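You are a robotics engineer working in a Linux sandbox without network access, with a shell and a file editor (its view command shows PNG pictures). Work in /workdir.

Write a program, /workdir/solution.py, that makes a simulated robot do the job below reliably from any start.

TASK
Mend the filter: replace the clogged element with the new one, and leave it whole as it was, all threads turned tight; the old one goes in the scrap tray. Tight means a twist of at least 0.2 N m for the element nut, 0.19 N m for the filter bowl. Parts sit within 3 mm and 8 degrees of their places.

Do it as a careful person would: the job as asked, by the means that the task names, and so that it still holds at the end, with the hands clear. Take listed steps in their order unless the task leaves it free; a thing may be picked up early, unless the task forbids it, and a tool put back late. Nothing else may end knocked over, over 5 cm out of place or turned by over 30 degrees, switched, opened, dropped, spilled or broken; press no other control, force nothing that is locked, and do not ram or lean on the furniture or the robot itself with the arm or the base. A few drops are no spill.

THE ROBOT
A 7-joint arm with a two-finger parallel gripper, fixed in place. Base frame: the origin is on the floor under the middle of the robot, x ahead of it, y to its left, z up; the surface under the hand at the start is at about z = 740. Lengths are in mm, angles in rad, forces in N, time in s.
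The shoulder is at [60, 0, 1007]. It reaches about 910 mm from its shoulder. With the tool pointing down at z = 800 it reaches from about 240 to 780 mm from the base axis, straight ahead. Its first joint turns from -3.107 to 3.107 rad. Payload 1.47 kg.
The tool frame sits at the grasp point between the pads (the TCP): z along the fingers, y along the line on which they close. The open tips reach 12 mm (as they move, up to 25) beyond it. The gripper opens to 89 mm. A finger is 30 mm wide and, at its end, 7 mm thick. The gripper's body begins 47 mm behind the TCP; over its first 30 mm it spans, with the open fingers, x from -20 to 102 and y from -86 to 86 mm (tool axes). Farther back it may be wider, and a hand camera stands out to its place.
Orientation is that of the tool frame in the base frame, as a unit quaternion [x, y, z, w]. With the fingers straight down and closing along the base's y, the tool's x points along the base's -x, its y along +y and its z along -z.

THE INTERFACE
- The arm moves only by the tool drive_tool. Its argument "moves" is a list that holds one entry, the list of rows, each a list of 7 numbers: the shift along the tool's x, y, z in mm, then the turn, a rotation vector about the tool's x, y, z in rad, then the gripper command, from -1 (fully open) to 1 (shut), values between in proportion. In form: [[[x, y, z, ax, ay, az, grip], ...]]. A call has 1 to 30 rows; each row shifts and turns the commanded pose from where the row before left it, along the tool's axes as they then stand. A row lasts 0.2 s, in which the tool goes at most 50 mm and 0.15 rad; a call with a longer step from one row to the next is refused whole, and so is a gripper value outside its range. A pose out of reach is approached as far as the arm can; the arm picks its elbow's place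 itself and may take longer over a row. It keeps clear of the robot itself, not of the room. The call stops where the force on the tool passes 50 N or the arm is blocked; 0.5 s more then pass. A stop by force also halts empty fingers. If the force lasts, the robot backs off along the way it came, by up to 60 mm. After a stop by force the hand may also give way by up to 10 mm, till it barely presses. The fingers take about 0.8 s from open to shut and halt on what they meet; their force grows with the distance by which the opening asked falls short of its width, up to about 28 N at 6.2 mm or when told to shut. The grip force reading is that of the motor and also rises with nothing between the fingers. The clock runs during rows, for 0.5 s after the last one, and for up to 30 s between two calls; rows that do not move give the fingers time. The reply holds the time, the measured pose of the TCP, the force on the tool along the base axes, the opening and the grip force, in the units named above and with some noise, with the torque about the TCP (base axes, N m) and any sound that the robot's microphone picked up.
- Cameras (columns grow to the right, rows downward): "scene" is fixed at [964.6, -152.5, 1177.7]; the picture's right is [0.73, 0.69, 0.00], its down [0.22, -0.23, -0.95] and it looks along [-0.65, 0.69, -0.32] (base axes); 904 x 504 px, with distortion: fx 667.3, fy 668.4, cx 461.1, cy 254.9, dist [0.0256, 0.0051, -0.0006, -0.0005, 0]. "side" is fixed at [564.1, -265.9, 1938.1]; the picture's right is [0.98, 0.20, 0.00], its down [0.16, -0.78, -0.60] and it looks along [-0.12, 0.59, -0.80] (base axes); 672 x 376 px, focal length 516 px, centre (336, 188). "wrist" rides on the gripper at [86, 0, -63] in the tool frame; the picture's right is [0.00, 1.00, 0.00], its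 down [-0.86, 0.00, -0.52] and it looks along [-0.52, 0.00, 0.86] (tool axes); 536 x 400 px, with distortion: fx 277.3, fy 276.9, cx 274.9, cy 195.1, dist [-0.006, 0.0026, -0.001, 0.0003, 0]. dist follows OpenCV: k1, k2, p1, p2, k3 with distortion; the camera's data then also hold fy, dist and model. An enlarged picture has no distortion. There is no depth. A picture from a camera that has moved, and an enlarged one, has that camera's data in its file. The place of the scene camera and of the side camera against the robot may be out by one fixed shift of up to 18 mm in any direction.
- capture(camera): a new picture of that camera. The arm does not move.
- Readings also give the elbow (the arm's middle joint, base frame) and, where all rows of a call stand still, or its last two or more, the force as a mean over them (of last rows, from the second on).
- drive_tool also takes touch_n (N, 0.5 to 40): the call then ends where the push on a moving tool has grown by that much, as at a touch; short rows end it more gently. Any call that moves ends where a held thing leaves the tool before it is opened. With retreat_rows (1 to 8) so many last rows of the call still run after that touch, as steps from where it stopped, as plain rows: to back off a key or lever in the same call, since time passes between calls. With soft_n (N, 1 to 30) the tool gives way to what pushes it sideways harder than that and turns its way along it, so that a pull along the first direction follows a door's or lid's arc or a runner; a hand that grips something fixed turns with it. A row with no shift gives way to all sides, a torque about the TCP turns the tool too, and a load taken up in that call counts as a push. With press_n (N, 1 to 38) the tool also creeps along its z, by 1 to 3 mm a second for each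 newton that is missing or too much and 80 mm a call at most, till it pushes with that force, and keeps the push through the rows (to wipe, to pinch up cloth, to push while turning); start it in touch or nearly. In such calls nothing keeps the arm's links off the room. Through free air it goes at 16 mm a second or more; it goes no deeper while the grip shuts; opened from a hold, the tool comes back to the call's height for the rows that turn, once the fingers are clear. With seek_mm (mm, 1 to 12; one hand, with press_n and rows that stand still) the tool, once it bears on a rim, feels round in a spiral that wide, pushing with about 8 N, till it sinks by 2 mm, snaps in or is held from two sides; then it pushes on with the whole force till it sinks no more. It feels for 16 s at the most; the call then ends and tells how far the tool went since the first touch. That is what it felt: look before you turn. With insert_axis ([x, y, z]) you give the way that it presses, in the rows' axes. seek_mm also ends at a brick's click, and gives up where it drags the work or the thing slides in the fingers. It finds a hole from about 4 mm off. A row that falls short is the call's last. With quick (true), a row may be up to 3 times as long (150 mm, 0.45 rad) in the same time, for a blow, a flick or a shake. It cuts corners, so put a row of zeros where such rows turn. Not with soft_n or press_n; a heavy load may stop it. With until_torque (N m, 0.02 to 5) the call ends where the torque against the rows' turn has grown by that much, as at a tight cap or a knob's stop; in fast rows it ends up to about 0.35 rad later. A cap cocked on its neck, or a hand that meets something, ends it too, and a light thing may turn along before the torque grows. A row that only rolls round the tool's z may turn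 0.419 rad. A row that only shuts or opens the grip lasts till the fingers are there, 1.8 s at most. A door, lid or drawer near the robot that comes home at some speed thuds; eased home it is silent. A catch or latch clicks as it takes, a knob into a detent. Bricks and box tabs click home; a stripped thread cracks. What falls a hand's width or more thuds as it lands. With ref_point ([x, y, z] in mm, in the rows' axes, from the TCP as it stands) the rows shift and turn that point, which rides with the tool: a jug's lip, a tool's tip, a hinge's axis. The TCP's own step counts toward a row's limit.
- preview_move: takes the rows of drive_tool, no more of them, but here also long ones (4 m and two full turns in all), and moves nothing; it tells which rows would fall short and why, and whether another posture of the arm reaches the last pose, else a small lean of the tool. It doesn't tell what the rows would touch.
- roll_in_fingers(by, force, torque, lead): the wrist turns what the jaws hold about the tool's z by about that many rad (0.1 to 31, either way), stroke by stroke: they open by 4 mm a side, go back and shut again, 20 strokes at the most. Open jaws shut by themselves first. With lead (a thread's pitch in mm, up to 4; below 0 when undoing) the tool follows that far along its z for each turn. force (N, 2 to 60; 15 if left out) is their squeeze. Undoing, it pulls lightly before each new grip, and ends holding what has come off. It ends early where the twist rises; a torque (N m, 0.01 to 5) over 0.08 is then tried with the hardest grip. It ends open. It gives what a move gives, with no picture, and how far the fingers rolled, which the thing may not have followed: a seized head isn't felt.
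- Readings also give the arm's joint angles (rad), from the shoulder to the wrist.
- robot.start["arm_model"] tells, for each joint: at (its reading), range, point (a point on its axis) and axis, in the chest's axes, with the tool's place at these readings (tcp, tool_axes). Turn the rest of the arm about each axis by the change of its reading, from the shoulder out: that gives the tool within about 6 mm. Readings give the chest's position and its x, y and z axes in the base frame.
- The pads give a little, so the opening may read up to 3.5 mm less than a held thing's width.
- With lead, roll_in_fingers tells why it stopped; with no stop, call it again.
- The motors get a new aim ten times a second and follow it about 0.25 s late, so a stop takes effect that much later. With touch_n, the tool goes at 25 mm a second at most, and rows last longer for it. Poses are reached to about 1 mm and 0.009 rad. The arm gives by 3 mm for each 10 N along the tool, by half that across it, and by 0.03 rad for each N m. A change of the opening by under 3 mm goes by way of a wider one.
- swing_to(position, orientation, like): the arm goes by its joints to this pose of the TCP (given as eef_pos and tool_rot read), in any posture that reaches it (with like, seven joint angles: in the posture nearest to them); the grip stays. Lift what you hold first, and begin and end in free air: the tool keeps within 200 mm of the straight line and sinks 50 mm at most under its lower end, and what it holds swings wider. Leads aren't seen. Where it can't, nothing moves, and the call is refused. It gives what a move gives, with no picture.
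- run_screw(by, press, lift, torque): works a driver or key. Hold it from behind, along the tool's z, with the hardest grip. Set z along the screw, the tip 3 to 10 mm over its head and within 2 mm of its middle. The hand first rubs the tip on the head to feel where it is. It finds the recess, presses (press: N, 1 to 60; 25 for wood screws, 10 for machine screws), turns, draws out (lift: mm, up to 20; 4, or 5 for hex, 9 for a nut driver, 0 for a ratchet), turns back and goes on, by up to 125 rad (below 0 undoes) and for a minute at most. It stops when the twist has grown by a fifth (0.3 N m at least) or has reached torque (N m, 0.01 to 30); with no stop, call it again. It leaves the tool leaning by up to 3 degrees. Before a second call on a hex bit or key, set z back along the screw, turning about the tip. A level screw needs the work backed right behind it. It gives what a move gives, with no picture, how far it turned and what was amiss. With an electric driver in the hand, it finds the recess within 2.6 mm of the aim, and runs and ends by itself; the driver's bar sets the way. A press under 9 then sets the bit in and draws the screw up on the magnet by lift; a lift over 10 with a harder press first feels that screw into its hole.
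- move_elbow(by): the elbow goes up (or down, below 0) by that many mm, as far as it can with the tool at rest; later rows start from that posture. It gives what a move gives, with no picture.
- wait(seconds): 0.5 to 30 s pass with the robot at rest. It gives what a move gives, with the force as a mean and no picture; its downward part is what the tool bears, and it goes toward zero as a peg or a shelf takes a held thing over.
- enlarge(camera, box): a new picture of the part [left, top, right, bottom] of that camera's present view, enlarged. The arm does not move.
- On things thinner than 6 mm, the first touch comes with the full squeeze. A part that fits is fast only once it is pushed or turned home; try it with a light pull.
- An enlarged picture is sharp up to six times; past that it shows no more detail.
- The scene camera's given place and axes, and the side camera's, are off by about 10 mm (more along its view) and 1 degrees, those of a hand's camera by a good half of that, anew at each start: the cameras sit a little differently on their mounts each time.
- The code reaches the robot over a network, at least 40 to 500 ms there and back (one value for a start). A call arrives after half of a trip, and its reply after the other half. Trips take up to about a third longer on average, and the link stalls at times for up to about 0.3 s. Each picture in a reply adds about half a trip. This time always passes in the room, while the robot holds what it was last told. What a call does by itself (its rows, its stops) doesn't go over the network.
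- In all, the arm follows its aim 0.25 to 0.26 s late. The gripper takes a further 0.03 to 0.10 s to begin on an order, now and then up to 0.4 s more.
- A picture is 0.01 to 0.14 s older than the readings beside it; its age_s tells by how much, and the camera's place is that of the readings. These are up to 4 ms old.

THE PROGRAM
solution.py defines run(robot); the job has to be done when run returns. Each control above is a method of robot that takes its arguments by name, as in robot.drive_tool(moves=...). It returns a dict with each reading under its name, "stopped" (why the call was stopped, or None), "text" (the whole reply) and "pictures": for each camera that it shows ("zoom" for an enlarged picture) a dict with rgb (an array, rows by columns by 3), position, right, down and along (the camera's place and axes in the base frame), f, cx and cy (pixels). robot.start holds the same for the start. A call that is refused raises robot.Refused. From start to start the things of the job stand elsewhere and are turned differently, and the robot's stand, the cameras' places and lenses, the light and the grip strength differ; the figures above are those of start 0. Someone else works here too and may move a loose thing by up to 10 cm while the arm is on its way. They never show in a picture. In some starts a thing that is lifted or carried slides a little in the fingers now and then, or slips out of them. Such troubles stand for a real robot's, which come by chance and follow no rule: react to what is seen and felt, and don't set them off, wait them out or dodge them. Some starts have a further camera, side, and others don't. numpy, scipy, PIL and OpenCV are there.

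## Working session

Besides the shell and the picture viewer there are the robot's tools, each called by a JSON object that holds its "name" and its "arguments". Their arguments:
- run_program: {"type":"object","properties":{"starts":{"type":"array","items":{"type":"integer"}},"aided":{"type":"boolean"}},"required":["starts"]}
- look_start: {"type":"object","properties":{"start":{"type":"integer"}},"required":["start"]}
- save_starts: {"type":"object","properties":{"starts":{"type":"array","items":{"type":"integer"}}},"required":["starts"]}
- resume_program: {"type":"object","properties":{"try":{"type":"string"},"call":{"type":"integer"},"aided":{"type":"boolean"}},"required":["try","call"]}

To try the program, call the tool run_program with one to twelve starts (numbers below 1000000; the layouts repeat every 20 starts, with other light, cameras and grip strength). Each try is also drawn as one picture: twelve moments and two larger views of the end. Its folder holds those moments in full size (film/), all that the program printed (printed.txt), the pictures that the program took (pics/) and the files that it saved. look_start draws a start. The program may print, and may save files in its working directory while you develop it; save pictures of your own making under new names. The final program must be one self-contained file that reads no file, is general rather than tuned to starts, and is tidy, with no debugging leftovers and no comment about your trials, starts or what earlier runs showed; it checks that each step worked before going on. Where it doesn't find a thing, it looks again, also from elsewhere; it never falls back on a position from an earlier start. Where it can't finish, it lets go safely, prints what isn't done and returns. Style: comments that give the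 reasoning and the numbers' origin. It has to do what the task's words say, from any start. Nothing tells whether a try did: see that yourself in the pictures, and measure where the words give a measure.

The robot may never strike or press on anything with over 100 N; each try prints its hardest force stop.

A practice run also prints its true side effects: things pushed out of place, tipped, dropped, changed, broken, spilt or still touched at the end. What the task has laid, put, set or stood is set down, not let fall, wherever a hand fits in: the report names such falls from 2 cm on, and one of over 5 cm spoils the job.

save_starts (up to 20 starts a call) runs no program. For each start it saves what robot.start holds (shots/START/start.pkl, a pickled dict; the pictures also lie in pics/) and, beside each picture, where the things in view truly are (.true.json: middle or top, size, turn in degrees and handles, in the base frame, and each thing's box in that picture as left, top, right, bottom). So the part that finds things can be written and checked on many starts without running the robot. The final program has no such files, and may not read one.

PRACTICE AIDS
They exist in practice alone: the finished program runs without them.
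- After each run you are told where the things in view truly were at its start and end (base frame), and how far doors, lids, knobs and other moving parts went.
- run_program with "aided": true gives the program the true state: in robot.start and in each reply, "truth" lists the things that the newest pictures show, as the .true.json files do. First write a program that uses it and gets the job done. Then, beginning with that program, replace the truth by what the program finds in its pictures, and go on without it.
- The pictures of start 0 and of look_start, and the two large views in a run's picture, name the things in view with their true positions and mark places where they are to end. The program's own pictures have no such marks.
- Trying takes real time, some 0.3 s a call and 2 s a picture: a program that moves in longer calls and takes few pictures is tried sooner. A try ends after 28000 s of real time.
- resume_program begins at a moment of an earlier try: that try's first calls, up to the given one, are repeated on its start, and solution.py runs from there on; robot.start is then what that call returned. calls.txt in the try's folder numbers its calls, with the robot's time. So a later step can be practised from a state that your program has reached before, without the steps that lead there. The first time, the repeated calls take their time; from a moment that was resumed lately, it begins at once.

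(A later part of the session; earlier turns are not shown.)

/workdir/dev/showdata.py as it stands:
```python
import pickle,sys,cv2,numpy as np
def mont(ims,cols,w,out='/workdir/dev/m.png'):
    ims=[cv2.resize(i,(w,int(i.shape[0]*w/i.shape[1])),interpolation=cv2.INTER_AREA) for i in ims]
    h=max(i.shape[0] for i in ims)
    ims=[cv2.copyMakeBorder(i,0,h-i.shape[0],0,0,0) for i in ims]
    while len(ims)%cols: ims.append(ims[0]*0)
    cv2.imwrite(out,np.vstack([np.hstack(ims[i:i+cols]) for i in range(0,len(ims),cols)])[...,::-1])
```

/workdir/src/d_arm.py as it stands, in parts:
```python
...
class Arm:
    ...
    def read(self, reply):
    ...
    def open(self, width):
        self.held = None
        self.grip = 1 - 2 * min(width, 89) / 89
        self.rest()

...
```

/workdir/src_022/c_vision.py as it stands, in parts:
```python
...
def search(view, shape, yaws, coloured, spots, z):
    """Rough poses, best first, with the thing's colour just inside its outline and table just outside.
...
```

{"name": "run_program", "arguments": {"starts": [100,101,102,103,104,105,106,107,108,109,110,111], "aided": true}}

```text
start 100: the program ran to its end; ended at 1339 s after 728 calls; force stops 0; side effects: none; picture: runs/027_start100/film.png
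truly, at the start (base frame, mm): filter head middle [307.0, 389.0, 787.0], turned -11.0 degrees; new element middle [578.0, 382.0, 759.0], turned 43.0 degrees; element nut middle [307.0, 389.0, 829.0], turned -11.0 degrees; filter bowl middle [307.0, 389.0, 819.0], turned -11.0 degrees; clogged element middle [307.0, 389.0, 803.0], turned -11.0 degrees; scrap tray top [240.0, 648.0, 744.0], turned -45.0 degrees
truly, at the end (base frame, mm): filter head middle [307.0, 389.0, 787.0], turned -12.0 degrees; new element middle [307.0, 390.0, 803.0], turned 63.0 degrees; element nut middle [307.0, 389.0, 829.0], turned -8.0 degrees; filter bowl middle [307.0, 389.0, 819.0], turned -160.0 degrees; clogged element middle [242.0, 649.0, 763.0], turned -53.0 degrees; scrap tray top [240.0, 648.0, 744.0], turned -45.0 degrees; scrap tray middle [240.0, 648.0, 755.0], turned -45.0 degrees
element nut: 0.16 N m measured, 0.2 asked
filter bowl: 0.05 N m measured, 0.19 asked
not shown to be tight: element nut, filter bowl

start 101: the program ran to its end; ended at 1561 s after 799 calls; force stops 0; side effects: none; picture: runs/027_start101/film.png
truly, at the start (base frame, mm): filter head middle [396.0, 366.0, 787.0], turned -92.0 degrees; new element middle [634.0, 355.0, 759.0], turned 16.0 degrees; element nut middle [396.0, 366.0, 829.0], turned -92.0 degrees; filter bowl middle [396.0, 366.0, 819.0], turned -92.0 degrees; clogged element middle [396.0, 366.0, 803.0], turned -92.0 degrees; scrap tray top [240.0, 648.0, 744.0], turned -45.0 degrees; scrap tray middle [240.0, 648.0, 755.0], turned -45.0 degrees
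truly, at the end (base frame, mm): filter head middle [397.0, 366.0, 787.0], turned -92.0 degrees; new element middle [397.0, 366.0, 803.0], turned 23.0 degrees; element nut middle [397.0, 366.0, 829.0], turned -90.0 degrees; filter bowl middle [397.0, 366.0, 819.0], turned -117.0 degrees; clogged element middle [235.0, 649.0, 763.0], turned -65.0 degrees; scrap tray top [240.0, 648.0, 744.0], turned -45.0 degrees; scrap tray middle [240.0, 648.0, 755.0], turned -45.0 degrees; filter leaflet middle [593.0, 717.0, 873.0], turned -60.0 degrees
element nut: 0.13 N m measured, 0.2 asked
the filter bowl slipped out of the fingers
filter bowl: 0.04 N m measured, 0.19 asked
not shown to be tight: element nut, filter bowl

start 102: the program ran to its end; ended at 1555 s after 800 calls; force stops 0; side effects: none; picture: runs/027_start102/film.png
truly, at the start (base frame, mm): filter head middle [363.0, 590.0, 787.0], turned 3.0 degrees; new element middle [480.0, 498.0, 759.0], turned -20.0 degrees; element nut middle [363.0, 590.0, 829.0], turned 3.0 degrees; filter bowl middle [363.0, 590.0, 819.0], turned 3.0 degrees; clogged element middle [363.0, 590.0, 803.0], turned 3.0 degrees; scrap tray top [169.0, 719.0, 744.0], turned -45.0 degrees; scrap tray middle [169.0, 719.0, 755.0], turned -45.0 degrees
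truly, at the end (base frame, mm): filter head middle [364.0, 591.0, 787.0], turned 3.0 degrees; new element middle [364.0, 591.0, 803.0], turned -148.0 degrees; element nut middle [364.0, 591.0, 829.0], turned -165.0 degrees; filter bowl middle [364.0, 591.0, 819.0], turned 57.0 degrees; clogged element middle [169.0, 725.0, 763.0], turned -115.0 degrees; scrap tray top [169.0, 719.0, 744.0], turned -45.0 degrees; scrap tray middle [169.0, 719.0, 755.0], turned -45.0 degrees; filter leaflet middle [572.0, 810.0, 873.0], turned -47.0 degrees
element nut: 0.06 N m measured, 0.2 asked
filter bowl: 0.03 N m measured, 0.19 asked
not shown to be tight: element nut, filter bowl

start 103: the program ran to its end; ended at 1499 s after 773 calls; force stops 0; side effects: none; picture: runs/027_start103/film.png
truly, at the start (base frame, mm): filter head middle [466.0, 45.0, 787.0], turned -71.0 degrees; new element middle [519.0, -120.0, 759.0], turned -152.0 degrees; element nut middle [466.0, 45.0, 829.0], turned -71.0 degrees; filter bowl middle [466.0, 45.0, 819.0], turned -71.0 degrees; clogged element middle [466.0, 45.0, 803.0], turned -71.0 degrees; scrap tray top [578.0, 239.0, 744.0], turned -90.0 degrees
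truly, at the end (base frame, mm): filter head middle [466.0, 44.0, 787.0], turned -71.0 degrees; new element middle [465.0, 43.0, 803.0], turned 66.0 degrees; element nut middle [466.0, 44.0, 829.0], turned -44.0 degrees; filter bowl middle [466.0, 44.0, 819.0], turned 64.0 degrees; clogged element middle [578.0, 236.0, 763.0], turned -169.0 degrees; scrap tray top [578.0, 239.0, 744.0], turned -90.0 degrees; scrap tray middle [578.0, 239.0, 755.0], turned -90.0 degrees; filter leaflet middle [732.0, -181.0, 873.0], turned -82.0 degrees
element nut: 0.30 N m measured, 0.2 asked
filter bowl: 0.32 N m measured, 0.19 asked
the filter is mended

start 104: the program ran to its end; ended at 1487 s after 827 calls; force stops 0; side effects: none; picture: runs/027_start104/film.png
truly, at the start (base frame, mm): filter head middle [418.0, -68.0, 787.0], turned -83.0 degrees; new element middle [623.0, -270.0, 759.0], turned -105.0 degrees; element nut middle [418.0, -68.0, 829.0], turned -83.0 degrees; filter bowl middle [418.0, -68.0, 819.0], turned -83.0 degrees; clogged element middle [418.0, -68.0, 803.0], turned -83.0 degrees; scrap tray top [578.0, 239.0, 744.0], turned -90.0 degrees
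truly, at the end (base frame, mm): filter head middle [418.0, -67.0, 787.0], turned -84.0 degrees; new element middle [417.0, -68.0, 803.0], turned 175.0 degrees; element nut middle [418.0, -67.0, 829.0], turned -27.0 degrees; filter bowl middle [418.0, -67.0, 819.0], turned -24.0 degrees; clogged element middle [576.0, 241.0, 763.0], turned -129.0 degrees; scrap tray top [578.0, 239.0, 744.0], turned -90.0 degrees; scrap tray middle [578.0, 239.0, 755.0], turned -90.0 degrees; filter leaflet middle [817.0, -144.0, 873.0], turned -103.0 degrees
element nut: 0.07 N m measured, 0.2 asked
the filter bowl slipped out of the fingers
filter bowl: 0.06 N m measured, 0.19 asked
not shown to be tight: element nut, filter bowl

start 105: the program ran to its end; ended at 1484 s after 832 calls; force stops 0; side effects: none; picture: runs/027_start105/film.png
truly, at the start (base frame, mm): filter head middle [366.0, 501.0, 787.0], turned -34.0 degrees; new element middle [463.0, 359.0, 759.0], turned -176.0 degrees; element nut middle [366.0, 501.0, 829.0], turned -34.0 degrees; filter bowl middle [366.0, 501.0, 819.0], turned -34.0 degrees; clogged element middle [366.0, 501.0, 803.0], turned -34.0 degrees; scrap tray top [275.0, 684.0, 744.0], turned -45.0 degrees
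truly, at the end (base frame, mm): filter head middle [366.0, 500.0, 787.0], turned -35.0 degrees; new element middle [365.0, 499.0, 803.0], turned -28.0 degrees; element nut middle [366.0, 500.0, 829.0], turned 117.0 degrees; filter bowl middle [366.0, 500.0, 819.0], turned 167.0 degrees; clogged element middle [278.0, 687.0, 763.0], turned -14.0 degrees; scrap tray top [275.0, 684.0, 744.0], turned -45.0 degrees; scrap tray middle [275.0, 684.0, 755.0], turned -45.0 degrees; filter leaflet middle [617.0, 694.0, 873.0], turned -41.0 degrees
element nut: 0.05 N m measured, 0.2 asked
filter bowl: 0.05 N m measured, 0.19 asked
not shown to be tight: element nut, filter bowl

start 106: the program ran to its end; ended at 1384 s after 786 calls; force stops 0; side effects: none; picture: runs/027_start106/film.png
truly, at the start (base frame, mm): filter head middle [567.0, -2.0, 787.0], turned -90.0 degrees; new element middle [375.0, 191.0, 759.0], turned 46.0 degrees; element nut middle [567.0, -2.0, 829.0], turned -90.0 degrees; filter bowl middle [567.0, -2.0, 819.0], turned -90.0 degrees; clogged element middle [567.0, -2.0, 803.0], turned -90.0 degrees; scrap tray top [528.0, 339.0, 744.0], turned -90.0 degrees; scrap tray middle [528.0, 339.0, 755.0], turned -90.0 degrees
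truly, at the end (base frame, mm): filter head middle [566.0, -1.0, 787.0], turned -90.0 degrees; new element middle [566.0, -1.0, 803.0], turned 83.0 degrees; element nut middle [566.0, -1.0, 829.0], turned -128.0 degrees; filter bowl middle [566.0, -1.0, 819.0], turned 133.0 degrees; clogged element middle [524.0, 335.0, 763.0], turned -110.0 degrees; scrap tray top [528.0, 339.0, 744.0], turned -90.0 degrees; filter leaflet middle [769.0, -17.0, 873.0], turned -96.0 degrees; scrap tray middle [528.0, 339.0, 755.0], turned -90.0 degrees
element nut: 0.11 N m measured, 0.2 asked
filter bowl: 0.01 N m measured, 0.19 asked
not shown to be tight: element nut, filter bowl

start 107: the program ran to its end; ended at 1372 s after 780 calls; force stops 0; side effects: none; picture: runs/027_start107/film.png
truly, at the start (base frame, mm): filter head middle [330.0, 429.0, 787.0], turned -36.0 degrees; new element middle [533.0, 486.0, 759.0], turned 97.0 degrees; element nut middle [330.0, 429.0, 829.0], turned -36.0 degrees; filter bowl middle [330.0, 429.0, 819.0], turned -36.0 degrees; clogged element middle [330.0, 429.0, 803.0], turned -36.0 degrees; scrap tray top [275.0, 684.0, 744.0], turned -45.0 degrees
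truly, at the end (base frame, mm): filter head middle [331.0, 430.0, 787.0], turned -36.0 degrees; new element middle [331.0, 429.0, 803.0], turned 120.0 degrees; element nut middle [331.0, 430.0, 829.0], turned -67.0 degrees; filter bowl middle [331.0, 430.0, 819.0], turned 179.0 degrees; clogged element middle [277.0, 688.0, 763.0], turned -89.0 degrees; scrap tray top [275.0, 684.0, 744.0], turned -45.0 degrees; scrap tray middle [275.0, 684.0, 755.0], turned -45.0 degrees; filter leaflet middle [645.0, 688.0, 873.0], turned -59.0 degrees
element nut: 0.09 N m measured, 0.2 asked
filter bowl: 0.04 N m measured, 0.19 asked
not shown to be tight: element nut, filter bowl

start 108: the program ran to its end; ended at 1460 s after 797 calls; force stops 0; side effects: none; picture: runs/027_start108/film.png
truly, at the start (base frame, mm): filter head middle [602.0, -203.0, 787.0], turned -86.0 degrees; new element middle [520.0, -54.0, 759.0], turned 162.0 degrees; element nut middle [602.0, -203.0, 829.0], turned -86.0 degrees; filter bowl middle [602.0, -203.0, 819.0], turned -86.0 degrees; clogged element middle [602.0, -203.0, 803.0], turned -86.0 degrees; scrap tray top [528.0, 339.0, 744.0], turned -90.0 degrees
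truly, at the end (base frame, mm): filter head middle [601.0, -203.0, 787.0], turned -86.0 degrees; new element middle [600.0, -203.0, 803.0], turned 148.0 degrees; element nut middle [601.0, -203.0, 829.0], turned -161.0 degrees; filter bowl middle [601.0, -203.0, 819.0], turned -34.0 degrees; clogged element middle [522.0, 337.0, 763.0], turned -166.0 degrees; scrap tray top [528.0, 339.0, 744.0], turned -90.0 degrees; filter leaflet middle [833.0, 120.0, 873.0], turned -88.0 degrees
element nut: 0.12 N m measured, 0.2 asked
filter bowl: 0.03 N m measured, 0.19 asked
not shown to be tight: element nut, filter bowl

start 109: the program ran to its end; ended at 1666 s after 864 calls; force stops 0; side effects: none; picture: runs/027_start109/film.png
truly, at the start (base frame, mm): filter head middle [421.0, 322.0, 787.0], turned -1.0 degrees; new element middle [517.0, 206.0, 759.0], turned -79.0 degrees; element nut middle [421.0, 322.0, 829.0], turned -1.0 degrees; filter bowl middle [421.0, 322.0, 819.0], turned -1.0 degrees; clogged element middle [421.0, 322.0, 803.0], turned -1.0 degrees; scrap tray top [240.0, 648.0, 744.0], turned -45.0 degrees; scrap tray middle [240.0, 648.0, 755.0], turned -45.0 degrees
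truly, at the end (base frame, mm): filter head middle [421.0, 323.0, 787.0], turned -1.0 degrees; new element middle [421.0, 323.0, 803.0], turned 100.0 degrees; element nut middle [421.0, 323.0, 829.0], turned -88.0 degrees; filter bowl middle [421.0, 323.0, 819.0], turned 50.0 degrees; clogged element middle [241.0, 648.0, 763.0], turned -36.0 degrees; scrap tray top [240.0, 648.0, 744.0], turned -45.0 degrees; filter leaflet middle [690.0, 476.0, 873.0], turned -29.0 degrees; scrap tray middle [240.0, 648.0, 755.0], turned -45.0 degrees
element nut: 0.12 N m measured, 0.2 asked
filter bowl: 0.05 N m measured, 0.19 asked
not shown to be tight: element nut, filter bowl

start 110: the program ran to its end; ended at 2963 s after 998 calls; force stops 0; side effects: gf bowl on the floor; picture: runs/027_start110/film.png
truly, at the start (base frame, mm): filter head middle [490.0, 518.0, 787.0], turned 0.0 degrees; new element middle [643.0, 334.0, 759.0], turned -60.0 degrees; element nut middle [490.0, 518.0, 829.0], turned 0.0 degrees; filter bowl middle [490.0, 518.0, 819.0], turned 0.0 degrees; clogged element middle [490.0, 518.0, 803.0], turned 0.0 degrees; scrap tray top [346.0, 684.0, 744.0], turned -45.0 degrees
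truly, at the end (base frame, mm): filter head middle [490.0, 519.0, 787.0], turned 0.0 degrees; new element middle [491.0, 520.0, 803.0], turned 6.0 degrees; element nut middle [490.0, 519.0, 829.0], turned -21.0 degrees; filter bowl middle [-327.0, 302.0, 28.0], turned 126.0 degrees; clogged element middle [347.0, 692.0, 763.0], turned -123.0 degrees; scrap tray top [346.0, 684.0, 744.0], turned -45.0 degrees
the filter bowl slipped out of the fingers
element nut: 0.08 N m measured, 0.2 asked
the filter bowl slipped out of the fingers
stopped: the filter bowl was not found. Not done: tighten the filter bowl

start 111: the program ran to its end; ended at 1406 s after 771 calls; force stops 0; side effects: none; picture: runs/027_start111/film.png
truly, at the start (base frame, mm): filter head middle [525.0, 388.0, 787.0], turned -24.0 degrees; new element middle [597.0, 250.0, 759.0], turned 154.0 degrees; element nut middle [525.0, 388.0, 829.0], turned -24.0 degrees; filter bowl middle [525.0, 388.0, 819.0], turned -24.0 degrees; clogged element middle [525.0, 388.0, 803.0], turned -24.0 degrees; scrap tray top [311.0, 578.0, 744.0], turned -45.0 degrees; scrap tray middle [311.0, 578.0, 755.0], turned -45.0 degrees
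truly, at the end (base frame, mm): filter head middle [524.0, 387.0, 787.0], turned -24.0 degrees; new element middle [525.0, 387.0, 803.0], turned 14.0 degrees; element nut middle [524.0, 387.0, 829.0], turned 10.0 degrees; filter bowl middle [524.0, 387.0, 819.0], turned -48.0 degrees; clogged element middle [309.0, 576.0, 763.0], turned -76.0 degrees; scrap tray top [311.0, 578.0, 744.0], turned -45.0 degrees; filter leaflet middle [760.0, 493.0, 873.0], turned -59.0 degrees; scrap tray middle [311.0, 578.0, 755.0], turned -45.0 degrees
the element nut slipped out of the fingers
element nut: 0.15 N m measured, 0.2 asked
filter bowl: 0.04 N m measured, 0.19 asked
not shown to be tight: element nut, filter bowl
```

```bash
cd /workdir; for s in 100 103 105; do f=runs/027_start$s/log.txt; awk '/tighten\(element nut/,/tighten ->/' $f | head -12 | cut -c1-200;  grep TW $f | awk '{printf "%s/%s ", $3, $4}'; echo; done; grep -n -E "SLIP|raised" runs/027_start110/log.txt | cut -c1-330
```

```text
 764.8    tighten(element nut)
 768.5      settle([307.04 390.45 872.1 ], 2.40) -> True p [306.6 390.2 872.2] aimz 872.1 M 0.02 turn 2.40 tilt [0. 0.] op 47.9 F [0.4, -0.7, -0.1]
 770.4      slide(849.10) -> False p [306.6 390.4 849.4] aimz 849.1 M -0.05 turn 2.40 tilt [-1.98 -0.26] op 47.9 F [0.3, -0.5, 0.2]
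 779.1      shut(26) -> True p [307.1 389.8 849.8] aimz 849.1 M -0.08 turn 2.40 tilt [-1.72 -2.25] op 25.9 F [0.19, -1.48, 0.7]
 780.7      !! drive_tool stopped in row 4: the torque grew by the amount asked; the commanded pose is now the measured one []
 781.8      TW 0.02 1 z 849.8
 783.6      !! drive_tool stopped in row 4: the torque grew by the amount asked; the commanded pose is now the measured one []
 784.7      TW -0.05 1 z 849.8
 786.6      !! drive_tool stopped in row 4: the torque grew by the amount asked; the commanded pose is now the measured one []
 787.7      TW -0.05 1 z 849.8
 789.2      !! drive_tool stopped in row 4: the torque grew by the amount asked; the commanded pose is now the measured one []
 790.3      TW -0.07 1 z 849.8
0.02/1 -0.05/1 -0.05/1 -0.07/1 0.08/1 0.01/1 0.06/1 0.02/1 0.03/1 -0.03/1 0.03/1 -0.09/1 0.11/1 0.16/1 0.00/1 0.03/1 -0.02/1 0.07/1 0.09/1 -0.03/1 -0.02/1 -0.17/1 0.03/1 0.09/1 -0.10/1 -0.03/1 0.10/1 0.36/0 0.07/0 0.03/1 0.19/1 0.11/1 0.06/1 0.04/1 -0.10/1 -0.08/1 -0.11/1 -0.08/1 -0.11/1 -0.02/1 -0.12/1 -0.03/1 0.12/1 -0.09/1 0.15/1 -0.02/1 0.14/1 0.09/1 0.16/1 0.06/1 0.11/1 0.06/1 -0.03/1 0.10/1 -0.11/1 0.03/1 -0.10/1 0.05/1 0.11/1 -0.01/1 0.00/1 0.01/1 0.11/1 0.07/1 0.03/1 -0.05/1 0.05/1 0.04/1 -0.06/1 0.08/1 0.03/1 -0.01/1 -0.06/1 0.09/1 -0.06/1 0.05/1 0.08/1 -0.03/1 -0.06/1 -0.05/1 -0.01/1 0.01/1 0.03/1 -0.06/1 0.01/1 -0.11/1 -0.04/1 -0.16/1 0.03/1 0.01/1 -0.14/1 0.02/1 -0.04/1 0.01/1 0.01/1 0.00/1 0.07/1 0.01/1 0.02/1 0.01/1 0.01/1 -0.02/1 0.03/1 0.03/1 0.00/1 0.01/1 0.06/1 0.03/1 0.01/1 0.00/1 0.00/1 0.00/1 0.01/1 0.01/1 0.04/1 0.00/1 0.01/1 0.06/1 0.03/1 0.01/1 0.05/1 0.02/1 0.01/1 0.03/1 0.04/1 0.01/1 0.05/1 0.06/1 -0.01/1 0.01/1 -0.02/1 0.00/1 0.03/1 0.00/1 0.03/1 0.03/1 0.04/1 -0.21/1 0.01/1 -0.01/1 0.03/1 0.02/1 -0.02/1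 -0.02/1 0.02/1 -0.01/1 0.02/1 0.02/1 0.00/1 0.01/1 0.03/1 0.03/1 -0.02/1 0.07/1 0.00/1 -0.20/1 -0.02/1 -0.01/1 0.02/1 -0.01/1 
 858.9    tighten(element nut)
 862.3      settle([465.76  42.76 871.8 ], 2.40) -> True p [465.6  43.4 871.8] aimz 871.8 M 0.02 turn 2.40 tilt [ 1.27 -2.53] op 47.7 F [-0.9, 0.3, -0.6]
 864.2      slide(848.80) -> False p [465.3  43.2 848.4] aimz 848.8 M 0.01 turn 2.40 tilt [-0.63 -1.9 ] op 47.7 F [0.2, 0.1, -0.1]
 872.4      shut(26) -> True p [465.5  43.8 848.6] aimz 848.8 M 0.08 turn 2.40 tilt [ 1.9  -0.63] op 26.9 F [0.89, 1.26, -0.05]
 874.1      !! drive_tool stopped in row 4: the torque grew by the amount asked; the commanded pose is now the measured one []
 875.1      TW 0.00 1 z 848.6
 876.7      !! drive_tool stopped in row 4: the torque grew by the amount asked; the commanded pose is now the measured one []
 877.7      TW -0.11 1 z 848.5
 879.2      !! drive_tool stopped in row 5: the torque grew by the amount asked; the commanded pose is now the measured one []
 880.3      TW -0.12 1 z 848.5
 881.7      !! drive_tool stopped in row 4: the torque grew by the amount asked; the commanded pose is now the measured one []
 882.7      TW -0.05 1 z 848.5
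0.00/1 -0.11/1 -0.12/1 -0.05/1 0.06/1 -0.04/1 -0.02/1 0.03/1 0.00/1 0.13/0 0.26/0 0.31/0 0.33/0 0.26/0 0.11/0 0.00/0 -0.04/0 -0.05/1 0.00/1 0.09/1 -0.07/1 0.05/1 -0.08/1 -0.01/1 0.00/1 -0.02/1 0.01/1 0.03/1 0.06/1 -0.05/1 0.04/1 -0.07/1 0.01/1 0.09/0 0.10/0 0.07/0 0.12/0 0.13/0 0.16/0 0.08/0 -0.01/1 -0.05/1 -0.03/1 -0.03/1 -0.13/1 0.00/1 -0.05/1 0.00/1 0.00/1 -0.02/1 -0.03/1 -0.02/1 0.00/1 -0.01/1 -0.01/1 -0.01/1 -0.08/1 0.00/1 0.00/1 -0.04/1 -0.01/1 -0.03/1 -0.01/1 -0.02/1 -0.02/1 -0.02/1 0.00/1 -0.02/1 0.01/1 0.04/1 -0.01/1 -0.02/1 -0.04/1 -0.01/1 -0.07/1 -0.01/1 -0.03/1 -0.02/1 -0.02/1 -0.03/1 0.20/0 0.25/0 0.26/0 0.33/0 0.26/0 0.38/0 -0.06/1 0.05/1 0.02/1 0.00/1 0.01/1 0.02/1 0.02/1 0.00/1 0.06/1 0.04/1 0.03/1 -0.03/1 0.01/1 0.02/1 0.00/1 0.03/1 0.01/1 0.01/1 0.04/1 0.00/1 0.04/1 0.04/1 0.06/1 0.00/1 0.05/1 0.01/1 0.04/1 0.00/1 0.00/1 0.03/1 -0.02/1 -0.02/1 0.02/1 -0.02/1 0.03/1 0.02/1 0.00/1 0.03/1 0.02/1 0.00/1 0.01/1 0.04/1 0.04/1 0.02/1 0.04/1 0.00/1 0.04/1 0.05/1 0.02/1 0.02/1 -0.01/1 0.04/1 -0.01/1 0.02/1 0.00/1 0.02/1 0.02/1 0.01/1 0.01/1 0.03/1 0.04/1 0.01/1 0.03/1 -0.02/1 0.03/1 0.01/1 0.06/1 0.01/1 0.02/1 0.04/1 0.01/1 0.02/1 0.00/1 
 894.6    tighten(element nut)
 897.9      settle([366.66 499.4  872.2 ], 2.40) -> True p [366.5 499.2 872.1] aimz 872.2 M -0.02 turn 2.40 tilt [-0.28  1.98] op 47.9 F [0.4, 0.0, -0.2]
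 899.7      slide(849.20) -> False p [367.1 498.7 848.8] aimz 849.2 M -0.04 turn 2.40 tilt [-0.28  1.98] op 47.9 F [0.3, 0.1, 0.8]
 907.3      shut(26) -> True p [367.1 499.9 849.4] aimz 849.2 M -0.09 turn 2.40 tilt [1.42 4.24] op 25.6 F [0.09, 1.59, 0.15]
 909.6      !! drive_tool stopped in row 6: the torque grew by the amount asked; the commanded pose is now the measured one []
 910.6      TW 0.01 1 z 849.4
 912.9      !! drive_tool stopped in row 7: the torque grew by the amount asked; the commanded pose is now the measured one []
 913.9      TW 0.07 1 z 849.3
 918.2      !! drive_tool stopped in row 9: the torque grew by the amount asked; the commanded pose is now the measured one []
 919.2      TW -0.05 1 z 849.3
 920.7      !! drive_tool stopped in row 4: the torque grew by the amount asked; the commanded pose is now the measured one []
 921.7      TW -0.06 1 z 849.3
0.01/1 0.07/1 -0.05/1 -0.06/1 0.02/1 -0.02/1 0.06/1 0.04/1 0.07/1 0.08/1 -0.02/1 0.05/1 0.05/1 0.08/1 -0.05/1 -0.05/1 0.05/1 -0.10/1 0.00/1 0.07/1 0.03/1 -0.03/1 0.00/1 0.01/1 -0.09/1 -0.03/1 0.06/1 0.03/1 0.03/1 -0.04/1 0.01/1 -0.01/1 0.04/1 0.07/1 -0.05/1 -0.01/1 0.06/1 -0.01/1 0.01/1 0.06/1 0.00/1 -0.02/1 -0.03/1 -0.04/1 -0.01/1 0.10/1 0.02/1 0.00/1 -0.03/1 -0.01/1 0.07/1 -0.01/1 -0.03/1 -0.03/1 -0.03/1 -0.03/1 -0.01/1 -0.04/1 -0.01/1 -0.03/1 0.01/1 -0.04/1 -0.02/1 -0.01/1 0.00/1 0.03/1 -0.05/1 0.01/1 -0.04/1 -0.01/1 0.02/1 0.05/1 -0.10/1 -0.06/1 -0.02/1 -0.02/1 -0.02/1 -0.01/1 -0.04/1 0.00/1 0.00/1 0.04/1 -0.01/1 -0.01/1 0.02/1 0.02/1 0.03/1 -0.01/1 -0.01/1 0.03/1 0.02/1 0.01/1 0.02/1 0.04/1 0.01/1 0.05/1 0.02/1 0.03/1 0.00/1 0.00/1 0.00/1 0.02/1 0.03/1 0.06/1 0.00/1 0.02/1 0.04/1 0.03/1 0.02/1 0.02/1 0.01/1 0.01/1 0.02/1 0.01/1 0.03/1 0.01/1 0.01/1 0.04/1 0.03/1 0.01/1 0.01/1 0.00/1 0.02/1 0.03/1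 0.05/1 0.02/1 0.03/1 0.01/1 0.00/1 0.03/1 -0.02/1 0.01/1 0.01/1 0.01/1 0.03/1 0.05/1 0.04/1 0.05/1 0.02/1 -0.01/1 0.02/1 0.00/1 0.00/1 0.01/1 0.01/1 0.02/1 0.01/1 0.01/1 0.03/1 -0.01/1 0.01/1 0.06/1 0.03/1 0.01/1 0.01/1 0.00/1 0.03/1 -0.03/1 0.02/1 0.00/1 
98: 300.6        SLIP at [490.4, 369.7, 853.6]
100: 301.7        SLIPPED [490.1 369.7 853.6]
101: 301.7        AFTER SLIP {'filter head': ([490.0, 519.0, 787.0], 0), 'new element': ([643.0, 334.0, 759.0], 0), 'element nut': ([490.0, 519.0, 829.0], 0), 'filter bowl': ([489.0, 370.0, 785.0], 0), 'clogged element': ([490.0, 519.0, 803.0], 0), 'scrap tray': ([346.0, 684.0, 755.0], 0), 'filter leaflet': ([721.0, 705.0, 873.0
102: 301.7      slide raised Slipped()
103: 301.7    set_down raised Slipped()
533:1354.7        SLIP at [-87.7, 456.5, 953.5]
535:1355.7        SLIPPED [-87.5 456.5 953.4]
536:1355.7        AFTER SLIP {'filter head': ([490.0, 519.0, 787.0], 0), 'new element': ([491.0, 520.0, 803.0], 0), 'element nut': ([490.0, 519.0, 829.0], 0), 'filter bowl': ([-327.0, 302.0, 28.0], 92), 'clogged element': ([347.0, 692.0, 763.0], 0)}
537:1355.7      find raised Slipped()
538:1355.7    lower_onto_filter raised Slipped()
577:1840.9      find raised Lost('the filter bowl was not found')
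578:1840.9    pick_up raised Lost('the filter bowl was not found')
665:2403.7      find raised Lost('the filter bowl was not found')
666:2403.7    pick_up raised Lost('the filter bowl was not found')
753:2952.2      find raised Lost('the filter bowl was not found')
754:2952.2    pick_up raised Lost('the filter bowl was not found')
755:2952.2  attempt raised Lost('the filter bowl was not found')
```

```bash
cd /workdir && sed -n 500,538p runs/027_start110/log.txt | cut -c1-200; grep -h "agreement" runs/027_start110/log.txt | head -60 | awk '{printf "%s ", $0}' | tr -s ' '; echo; cat dev/ov.py
```

```text
1210.7        shut(34) -> True p [490.1 370.2 840.4] aimz 840.9 M 0.06 turn -1.60 tilt [-1.9   5.33] op 33.8 F [-0.28, 0.0, -0.08]
1210.7      grasp -> True 
1210.7    lower_onto_filter(filter bowl)
1210.7      find(filter)
1220.2        agreement 0.11 #48
1221.5        matches(view, filter) -> [[filter,[487.  517.  739.9   0. ]]] 
1221.5        agreement 0.11 #49
1221.5        matches(view, filter) -> [[filter,[469.  469.  739.9   0. ]]] 
1230.3        matches(view, filter) -> [[filter,[487.  517.  739.9   0. ]]] 
1230.3        agreement 0.16 #50
1230.3        matches(view, filter) -> [[filter,[481.  517.  739.9   0. ]],[filter,[445.   547.   739.9    1.57]]] 
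1243.0        matches(view, filter) -> [[filter,[487.  523.  739.9   0. ]]] 
1243.0        agreement 0.16 #51
1250.8        matches(view, filter) -> [[filter,[487.  517.  739.9   0. ]],[filter,[541.  517.  739.9   0. ]]] 
1250.8        agreement 0.17 #52
1250.8        agreement 0.07 #53
1250.8        agreement 0.17 #54
1250.8        agreement 0.07 #55
1262.4        matches(view, filter) -> [[filter,[487.  523.  739.9   0. ]],[filter,[535.  379.  739.9   0. ]],[filter,[457.   487.   739.9    1.57]]] 
1268.3        matches(view, filter) -> [[filter,[487.  523.  739.9   0. ]]] 
1268.3        agreement 0.16 #56
1272.6        matches(view, filter) -> [[filter,[493.  517.  739.9   0. ]]] 
1276.4        matches(view, filter) -> [[filter,[487.  523.  739.9   0. ]]] 
1276.4        agreement 0.03 #57
1282.9        matches(view, filter) -> [[filter,[487.  523.  739.9   0. ]]] 
1290.9        matches(view, filter) -> [[filter,[487.  523.  739.9   0. ]]] 
1290.9        agreement 0.16 #58
1301.3        matches(view, filter) -> [] 
1313.4        matches(view, filter) -> [[filter,[649.  151.  739.9   0. ]]] 
1320.0        matches(view, filter) -> [[filter,[787.   109.   739.9    2.98]]] 
1326.2        matches(view, filter) -> [] 
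1336.5        matches(view, filter) -> [] 
1345.5        matches(view, filter) -> [] 
1354.7        SLIP at [-87.7, 456.5, 953.5]
1354.7        !! drive_tool stopped in row 13: the held thing left the tool; the commanded pose is now the measured one ['heard: thud, thud']
1355.7        SLIPPED [-87.5 456.5 953.4]
1355.7        AFTER SLIP {'filter head': ([490.0, 519.0, 787.0], 0), 'new element': ([491.0, 520.0, 803.0], 0), 'element nut': ([490.0, 519.0, 829.0], 0), 'filter bowl': ([-327.0, 302.0, 28.0], 92), '
1355.7      find raised Slipped()
1355.7    lower_onto_filter raised Slipped()
 37.9 agreement 0.16 #0 37.9 agreement 0.77 #1 37.9 agreement 0.13 #2 37.9 agreement 0.79 #3 37.9 agreement 0.49 #4 37.9 agreement 0.88 #5 37.9 agreement 0.35 #6 37.9 agreement 0.76 #7 56.8 agreement 0.16 #8 56.8 agreement 0.78 #9 56.8 agreement 0.13 #10 56.8 agreement 0.79 #11 56.8 agreement 0.49 #12 56.8 agreement 0.88 #13 56.8 agreement 0.35 #14 56.8 agreement 0.77 #15 77.2 agreement 0.65 #16 111.8 agreement 0.25 #17 113.0 agreement 0.27 #18 113.0 agreement 0.00 #19 123.1 agreement 0.32 #20 245.2 agreement 0.11 #21 246.4 agreement 0.12 #22 246.4 agreement 0.03 #23 257.5 agreement 0.31 #24 311.2 agreement 0.48 #25 324.6 agreement 0.94 #26 338.8 agreement 0.63 #27 366.5 agreement 0.45 #28 547.0 agreement 0.46 #29 620.0 agreement 0.48 #30 682.5 agreement 0.66 #31 692.6 agreement 0.61 #32 702.6 agreement 0.25 #33 704.0 agreement 0.26 #34 704.0 agreement 0.03 #35 704.0 agreement 0.26 #36 704.0 agreement 0.03 #37 713.4 agreement 0.24 #38 726.2 agreement 0.17 #39 734.3 agreement 0.26 #40 750.0 agreement 0.25 #41 769.9 agreement 0.28 #42 802.3 agreement 0.63 #43 812.3 agreement 0.53 #44 820.9 agreement 0.47 #45 1194.5 agreement 0.93 #46 1207.2 agreement 0.65 #47 1220.2 agreement 0.11 #48 1221.5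 agreement 0.11 #49 1230.3 agreement 0.16 #50 1243.0 agreement 0.16 #51 1250.8 agreement 0.17 #52 1250.8 agreement 0.07 #53 1250.8 agreement 0.17 #54 1250.8 agreement 0.07 #55 1268.3 agreement 0.16 #56 1276.4 agreement 0.03 #57 1290.9 agreement 0.16 #58 1361.7 agreement 0.48 #59 
import sys,pickle,cv2; sys.path.insert(0,'/workdir/dev')
from showdata import mont
O=pickle.load(open(sys.argv[1]+'/ov.pkl','rb')); idx=[int(x) for x in sys.argv[4:]] or range(len(O))
mont([cv2.imdecode(O[i],1)[...,::-1] for i in idx],int(sys.argv[2]),int(sys.argv[3]))
```

```bash
cd /workdir && python dev/ov.py runs/027_start110 4 420 0 2 4 17 20 21 33 44 48 50 52 59
```

```text
(no output)
```

View /workdir/dev/m.png

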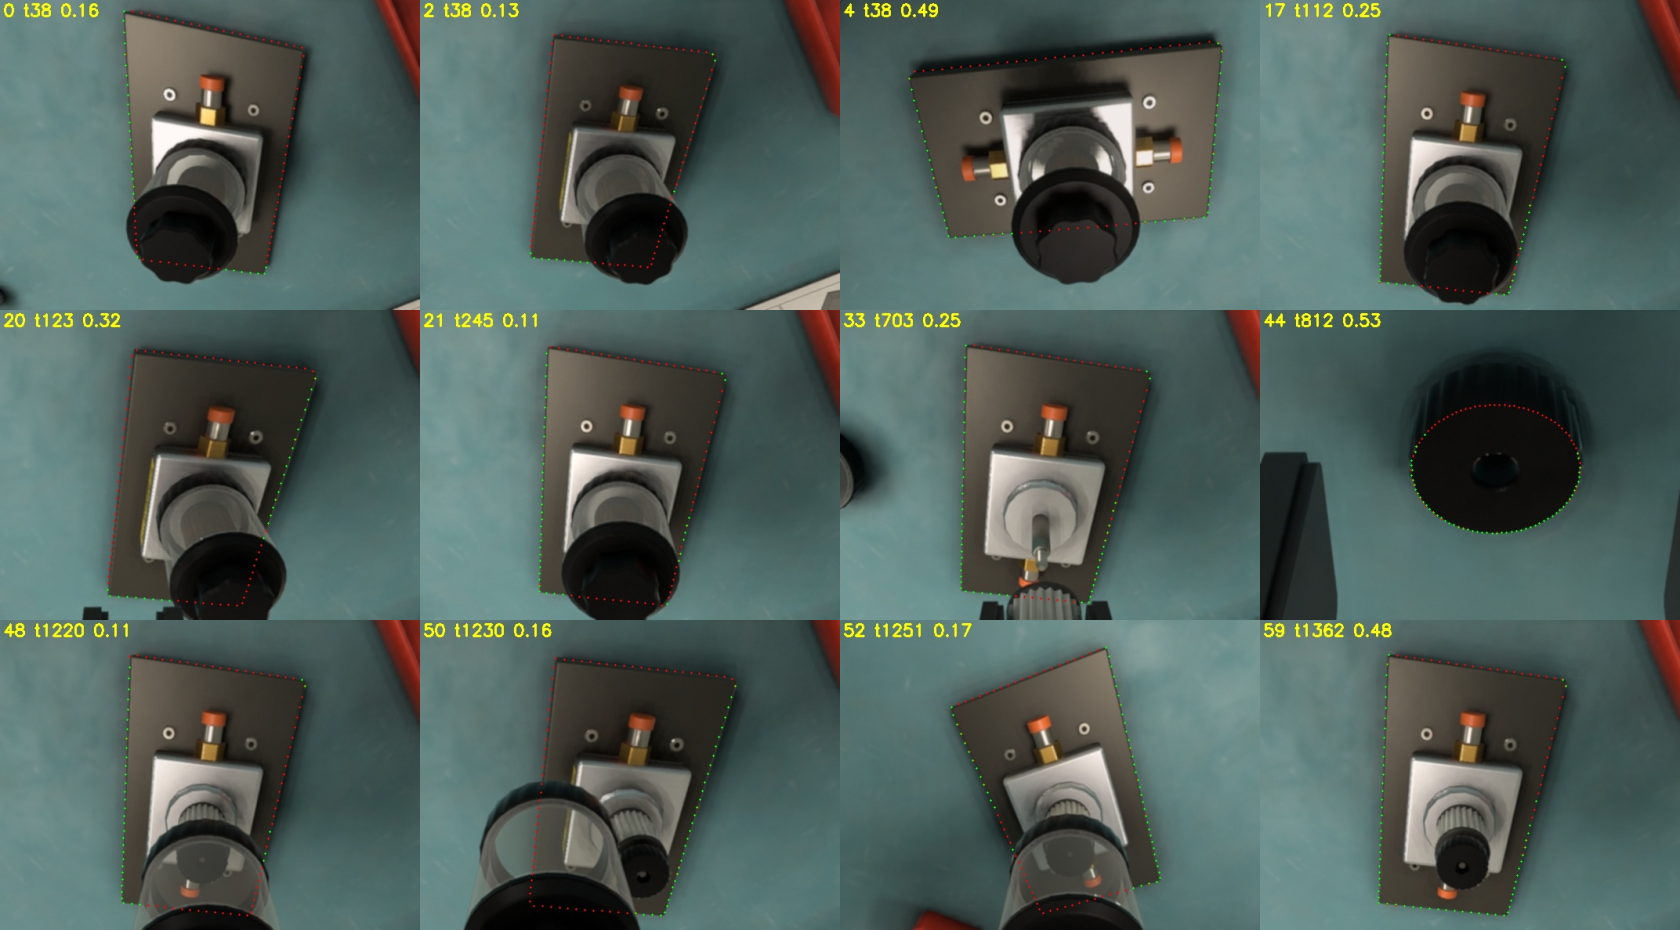

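```bash
cd /workdir && cat > dev/t11.py <<'EOF'
import re,glob,sys,numpy as np
for run in sys.argv[2:]:
  for f in sorted(glob.glob(f'runs/{run}_start*/log.txt')):
    L=open(f).read().split('\n'); out=[]
    for i,l in enumerate(L):
        if re.search(r'find\((%s)\)'%sys.argv[1],l):
            ag=[]; j=i+1
            while j<len(L) and not re.search(r'find (->|raised)',L[j]):
                m=re.search(r'agreement (\S+)',L[j])
                if m: ag.append(m[1][1:])
                j+=1
            e=re.search(r'err \[\s*(\S+)\s+(\S+?)\s*\]',L[j]) if j<len(L) else None
            out.append(','.join(ag[:5])+(f'({np.hypot(float(e[1]),float(e[2])):.1f})' if e else '(-)'))
    print(f.split('/')[1],' '.join(out))
EOF
python dev/t11.py filter 022 027; python dev/t11.py 'new element|element nut|filter bowl' 022 027
```

```text
022_start62 .61(0.7) .58(0.6) .78(0.7) .78(0.5) .76(0.6) .64(0.6) .78(0.6) .53(0.5)
022_start65 .43(0.8) .43(0.8) .70(1.2) .67(1.2) .80(1.4) .69(1.2) .71(1.3) .67(0.8)
022_start70 .62(1.0) .77(0.4) .78(0.5) .78(0.4) (-) .75(0.4) .58(0.5) .75(0.4) (-) .77(0.8) .49(0.6)
022_start71 .53(1.4) .49(1.7) .72(1.5) .72(1.4) .74(1.3) .55(1.0) .68(0.9) .50(1.5)
022_start72 .47(0.6) .43(0.2) .69(0.5) .65(0.7) .78(0.5) .78(0.8) .70(0.9) .54(1.5)
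022_start73 .44(0.5) .44(1.0) .73(1.0) .76(0.9) .67(1.1) .74(0.7) .59(0.9)
022_start74 .48(1.0) .45(1.1) .87(1.2) .81(0.5) .84(0.5) .60(0.6) .85(0.6) .60(1.2)
022_start75 .44(0.8) .41(1.1) .70(1.1) .65(1.4) .81(1.6) .85(1.8) .58(1.7) .61(0.8)
022_start76 .70(1.2) .61(1.1) .71(1.4) .71(0.6) .73(0.6) .58(0.7) .63(0.5) .56(1.3)
022_start77 .46(0.3) .33(0.5) .56(0.8) .56(0.7) .65(0.7) .49(0.8) .64(0.9) .39(3.6)
022_start78 .49(0.6) .49(0.7) .63(0.7) .63(0.7) .61(0.9) .57(0.9) .60(0.8) .44(0.0)
022_start79 .25,.25,.01,.00,.25(0.4) .19,.19,.06,.03,.19(0.3) .48(0.4) .48(0.9) .48(0.8) .17,.17,.05,.01,.17(0.7) .39(0.9) .08,.08,.06,.08,.06(1.0)
027_start100 .63(0.8) .54(0.3) .72(0.2) .74(0.4) .59(0.2) .76(0.5) .32(2.6)
027_start101 .49(0.8) .46(0.8) .73(0.9) .70(0.2) .86(0.1) .88(0.1) .76(0.2) (-) .73(0.3) .67(0.0)
027_start102 .30(1.2) .19,.19,.56(0.9) .49(1.1) .49(0.3) .49(0.5) .26,.26,.03,.26,.03(0.3) .47(0.4) .13,.13,.04,.13,.02(0.5)
027_start103 .50(1.6) .42(1.7) .42(0.6) .50(1.0) .42(0.9) .46(1.1) .50(1.3) .30(1.5)
027_start104 .35(2.5) .38(3.1) .55(1.3) .53(0.3) .59(0.3) .55(0.3) .57(0.2) (-) .63(0.7) .28,.26,.23,.19,.07(2.5)
027_start105 .46(1.0) .41(1.3) .85(1.5) .72(0.6) .75(0.8) .86(0.9) .63(1.1) .84(0.9) .55(1.3)
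027_start106 .47(1.3) .44(1.2) .80(0.9) .73(1.4) .80(1.3) .64(1.6) .83(1.5) .62(1.0)
027_start107 .47(1.2) .41(0.3) .77(0.4) .68(0.4) .89(0.6) .70(0.5) .80(0.6) .78(0.7)
027_start108 .25,.25,.12,.01,.34(1.3) .22,.06,.12,.01,.32(1.5) .80(1.6) .80(0.8) .80(1.1) .64(0.9) .78(0.9) .59(1.0)
027_start109 .22,.22,.05,.04,.05(215.5) .03,.20,.02,.14,.00(0.7) .14,.14,.04,.04,.17(0.6) .46(1.0) .46(0.7) .48(0.6) .31(0.6) .47(0.5) .27,.30(0.9)
027_start110 .25,.27,.00,.32(0.9) .11,.12,.03,.31(0.1) .48(0.4) .45(0.4) .46(0.5) .48(0.4) .25,.26,.03,.26,.03(0.5) .47(0.8) .11,.11,.16,.16,.17(-) .48(0.8) .45(1.1) .48(0.8) .45(1.1) .48(1.0)
027_start111 .36(2.8) .36(3.0) .39(3.2) .34(2.2) .49(0.9) (-) .36(2.4) .47(1.1) .31(2.6)
022_start62 .65(0.2) .66(0.1) .66(0.6) .94(0.4)
022_start65 .65(1.0) .65(0.8) .59(1.3) .92(1.2) .00,.90(0.7)
022_start70 .68(0.8) .67(0.7) .65(1.0) .66(0.5) .95(0.5) .94(1.1)
022_start71 .70(1.0) .66(1.0) .62(0.7) .95(1.1)
022_start72 .63(1.1) .66(1.2) .61(0.9) .95(1.3)
022_start73 .66(1.1) .66(0.8) .63(0.4) .94(0.2)
022_start74 .69(0.5) .65(0.4) .69(0.9) .96(0.7) .00,.95(1.2)
022_start75 .63(1.2) .64(1.2) .65(0.8) .94(1.5)
022_start76 .67(1.0) .66(1.4) .68(1.4) .95(0.6)
022_start77 .64(1.0) .65(1.1) .00,.66(0.8) .62(0.8) .93(1.1)
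022_start78 .66(0.5) .66(0.7) .60(1.0) .95(0.6)
022_start79 .67(0.5) .65(0.5) .62(1.1) .94(0.5)
027_start100 .64(0.8) .66(0.9) .62(1.0) .93(1.3)
027_start101 .69(0.4) .67(0.7) .68(0.7) .95(0.3) .94(0.4)
027_start102 .68(1.4) .66(1.3) .60(0.6) .92(0.5)
027_start103 .67(1.6) .65(1.7) .61(1.0) .93(0.6)
027_start104 .67(1.0) .65(1.4) .62(1.0) .94(0.9) .95(1.0)
027_start105 .67(1.4) .67(1.1) .01,.62(0.6) .67(0.8) .95(0.3)
027_start106 .64(0.3) .66(0.3) .74(0.8) .00,.63(0.6) .96(0.8)
027_start107 .66(0.8) .66(0.8) .70(1.1) .91(0.2)
027_start108 .65(1.0) .66(0.9) .60(1.2) .93(1.2)
027_start109 .66(1.0) .65(0.8) .00,.65(1.0) .57(0.8) .88(0.8)
027_start110 .65(1.2) .94(1.1) .66(0.9) .63(0.9) .93(0.4) .00(-) .03(-) .04(-)
027_start111 .67(0.3) .65(0.5) .67(1.0) .67(0.9) .63(0.8) .95(0.8)
```

```bash
cd /workdir; ls; wc -l src/*; cat src/a_head.py src/b_shapes.py
```

```text
dev
pics
runs
shots
solution.py
src
src_015
src_017
src_019
src_022
start0
   31 src/a_head.py
   77 src/b_shapes.py
  150 src/c_vision.py
  185 src/d_arm.py
  709 src/e_job.py
 1152 total
"""Mend the filter: bowl off, nut off, old element to the scrap tray, new element on, nut and bowl tight.

Things are found by their outlines against the teal table. The filter itself serves to calibrate the
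hand camera, every approach is guarded by touch, and every step is checked by the finger opening, the
height of contact or the twist at the wrist. Units are mm, rad, N and N m.
"""
from contextlib import suppress
from dataclasses import dataclass, replace

import cv2
import numpy as np
from scipy.ndimage import distance_transform_edt, map_coordinates
from scipy.optimize import least_squares
from scipy.spatial.transform import Rotation


class Failed(Exception):
    """A step cannot be done."""


class Blocked(Failed):
    """Something is in the hand's way."""


class Lost(Failed):
    """A thing is nowhere on the table that it can be had from."""


class Slipped(Exception):
    """The held part has left the fingers."""


# ---------------------------------------------------------------- the things of the job

def rings(*radius_height):
    """Corner points of a round body, from (radius, height) pairs."""
    angle = np.linspace(0, 2 * np.pi, 48, endpoint=False)
    return np.vstack([np.c_[r * np.cos(angle), r * np.sin(angle), np.full(48, z)] for r, z in radius_height])


def grid(*axes):
    """All combinations of the given coordinates, one to a row."""
    return np.stack(np.meshgrid(*axes, indexing='ij'), axis=-1).reshape(-1, len(axes)).astype(float)


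def placed(points, pose):
    """A thing's points in the base frame; a pose is (x, y, z, yaw) of the middle of its foot."""
    c, s = np.cos(pose[3]), np.sin(pose[3])
    return points @ np.array([[c, s, 0], [-s, c, 0], [0, 0, 1]]) + pose[:3]


@dataclass(eq=False)
class Thing:
    name: str
    body: np.ndarray            # corners of its convex shape
    rim: np.ndarray             # corners of the piece that shows crisp edges; glossy flanks mirror the table
    pose: np.ndarray = None     # where it was last seen on the table, None while it is elsewhere
    fallen: bool = False

    @property
    def height(self):
        return self.body[:, 2].max()

    @property
    def radius(self):
        return np.hypot(*self.body[:, :2].T).max()

    def own(self, points):
        """Points of the base frame in its own frame."""
        return placed(points - self.pose[:3], np.r_[0, 0, 0, -self.pose[3]])

    def covers(self, points):
        """Which of these points lie within its footprint."""
        return (np.abs(self.own(points)[..., :2]) <= self.body[:, :2].max(axis=0)).all(axis=-1)


@dataclass(eq=False)
class Part(Thing):
    width: float = 0            # where the fingers hold it
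    hold: float = 0             # TCP above its foot when held
    seat: float = 0             # its foot above the table when it is home on the filter
    pitch: float = 0            # of its thread, if it has one
    entry: float = 0            # its foot above the table where that thread begins
    twist: float = 0            # what the task calls tight

    def on_its_side(self):
        """The part as it lies after a fall, its middle over the origin and its top toward x.

        It may have rolled up against the filter's plate, so the fingertips stay just above those 13 mm.
        """
        x, y, z = self.body.T
        body = np.c_[z - self.height / 2, y, x + self.radius]
        return Part(self.name, body, body, fallen=True, width=2 * self.radius, hold=TIP + 16)


# Sizes were measured on the parts, by touch and from the hand camera's pictures.
PLATE = grid((-84.8, 84.8), (-51.85, 51.85), (0, 13.2))
TRAY = grid((-75, 75), (-55, 55), (0, 30))
BOWL = rings((28.5, 0), (27.3, 71), (17.5, 90))
CAP = rings((27.3, 68.5), (27.3, 71))
NUT = rings((13.3, 0), (13.3, 15))
NUT_FACE = rings((12.9, 15))
ELEMENT = rings((15, 0), (15, 38))
ELEMENT_RIM = rings((14.75, 0), (14.9, 37.4))
STUD_TIP = 94       # above the table
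TRAY_FLOOR = 4
TIP = 25            # how far the fingertips reach past the TCP at openings under 45 mm
```

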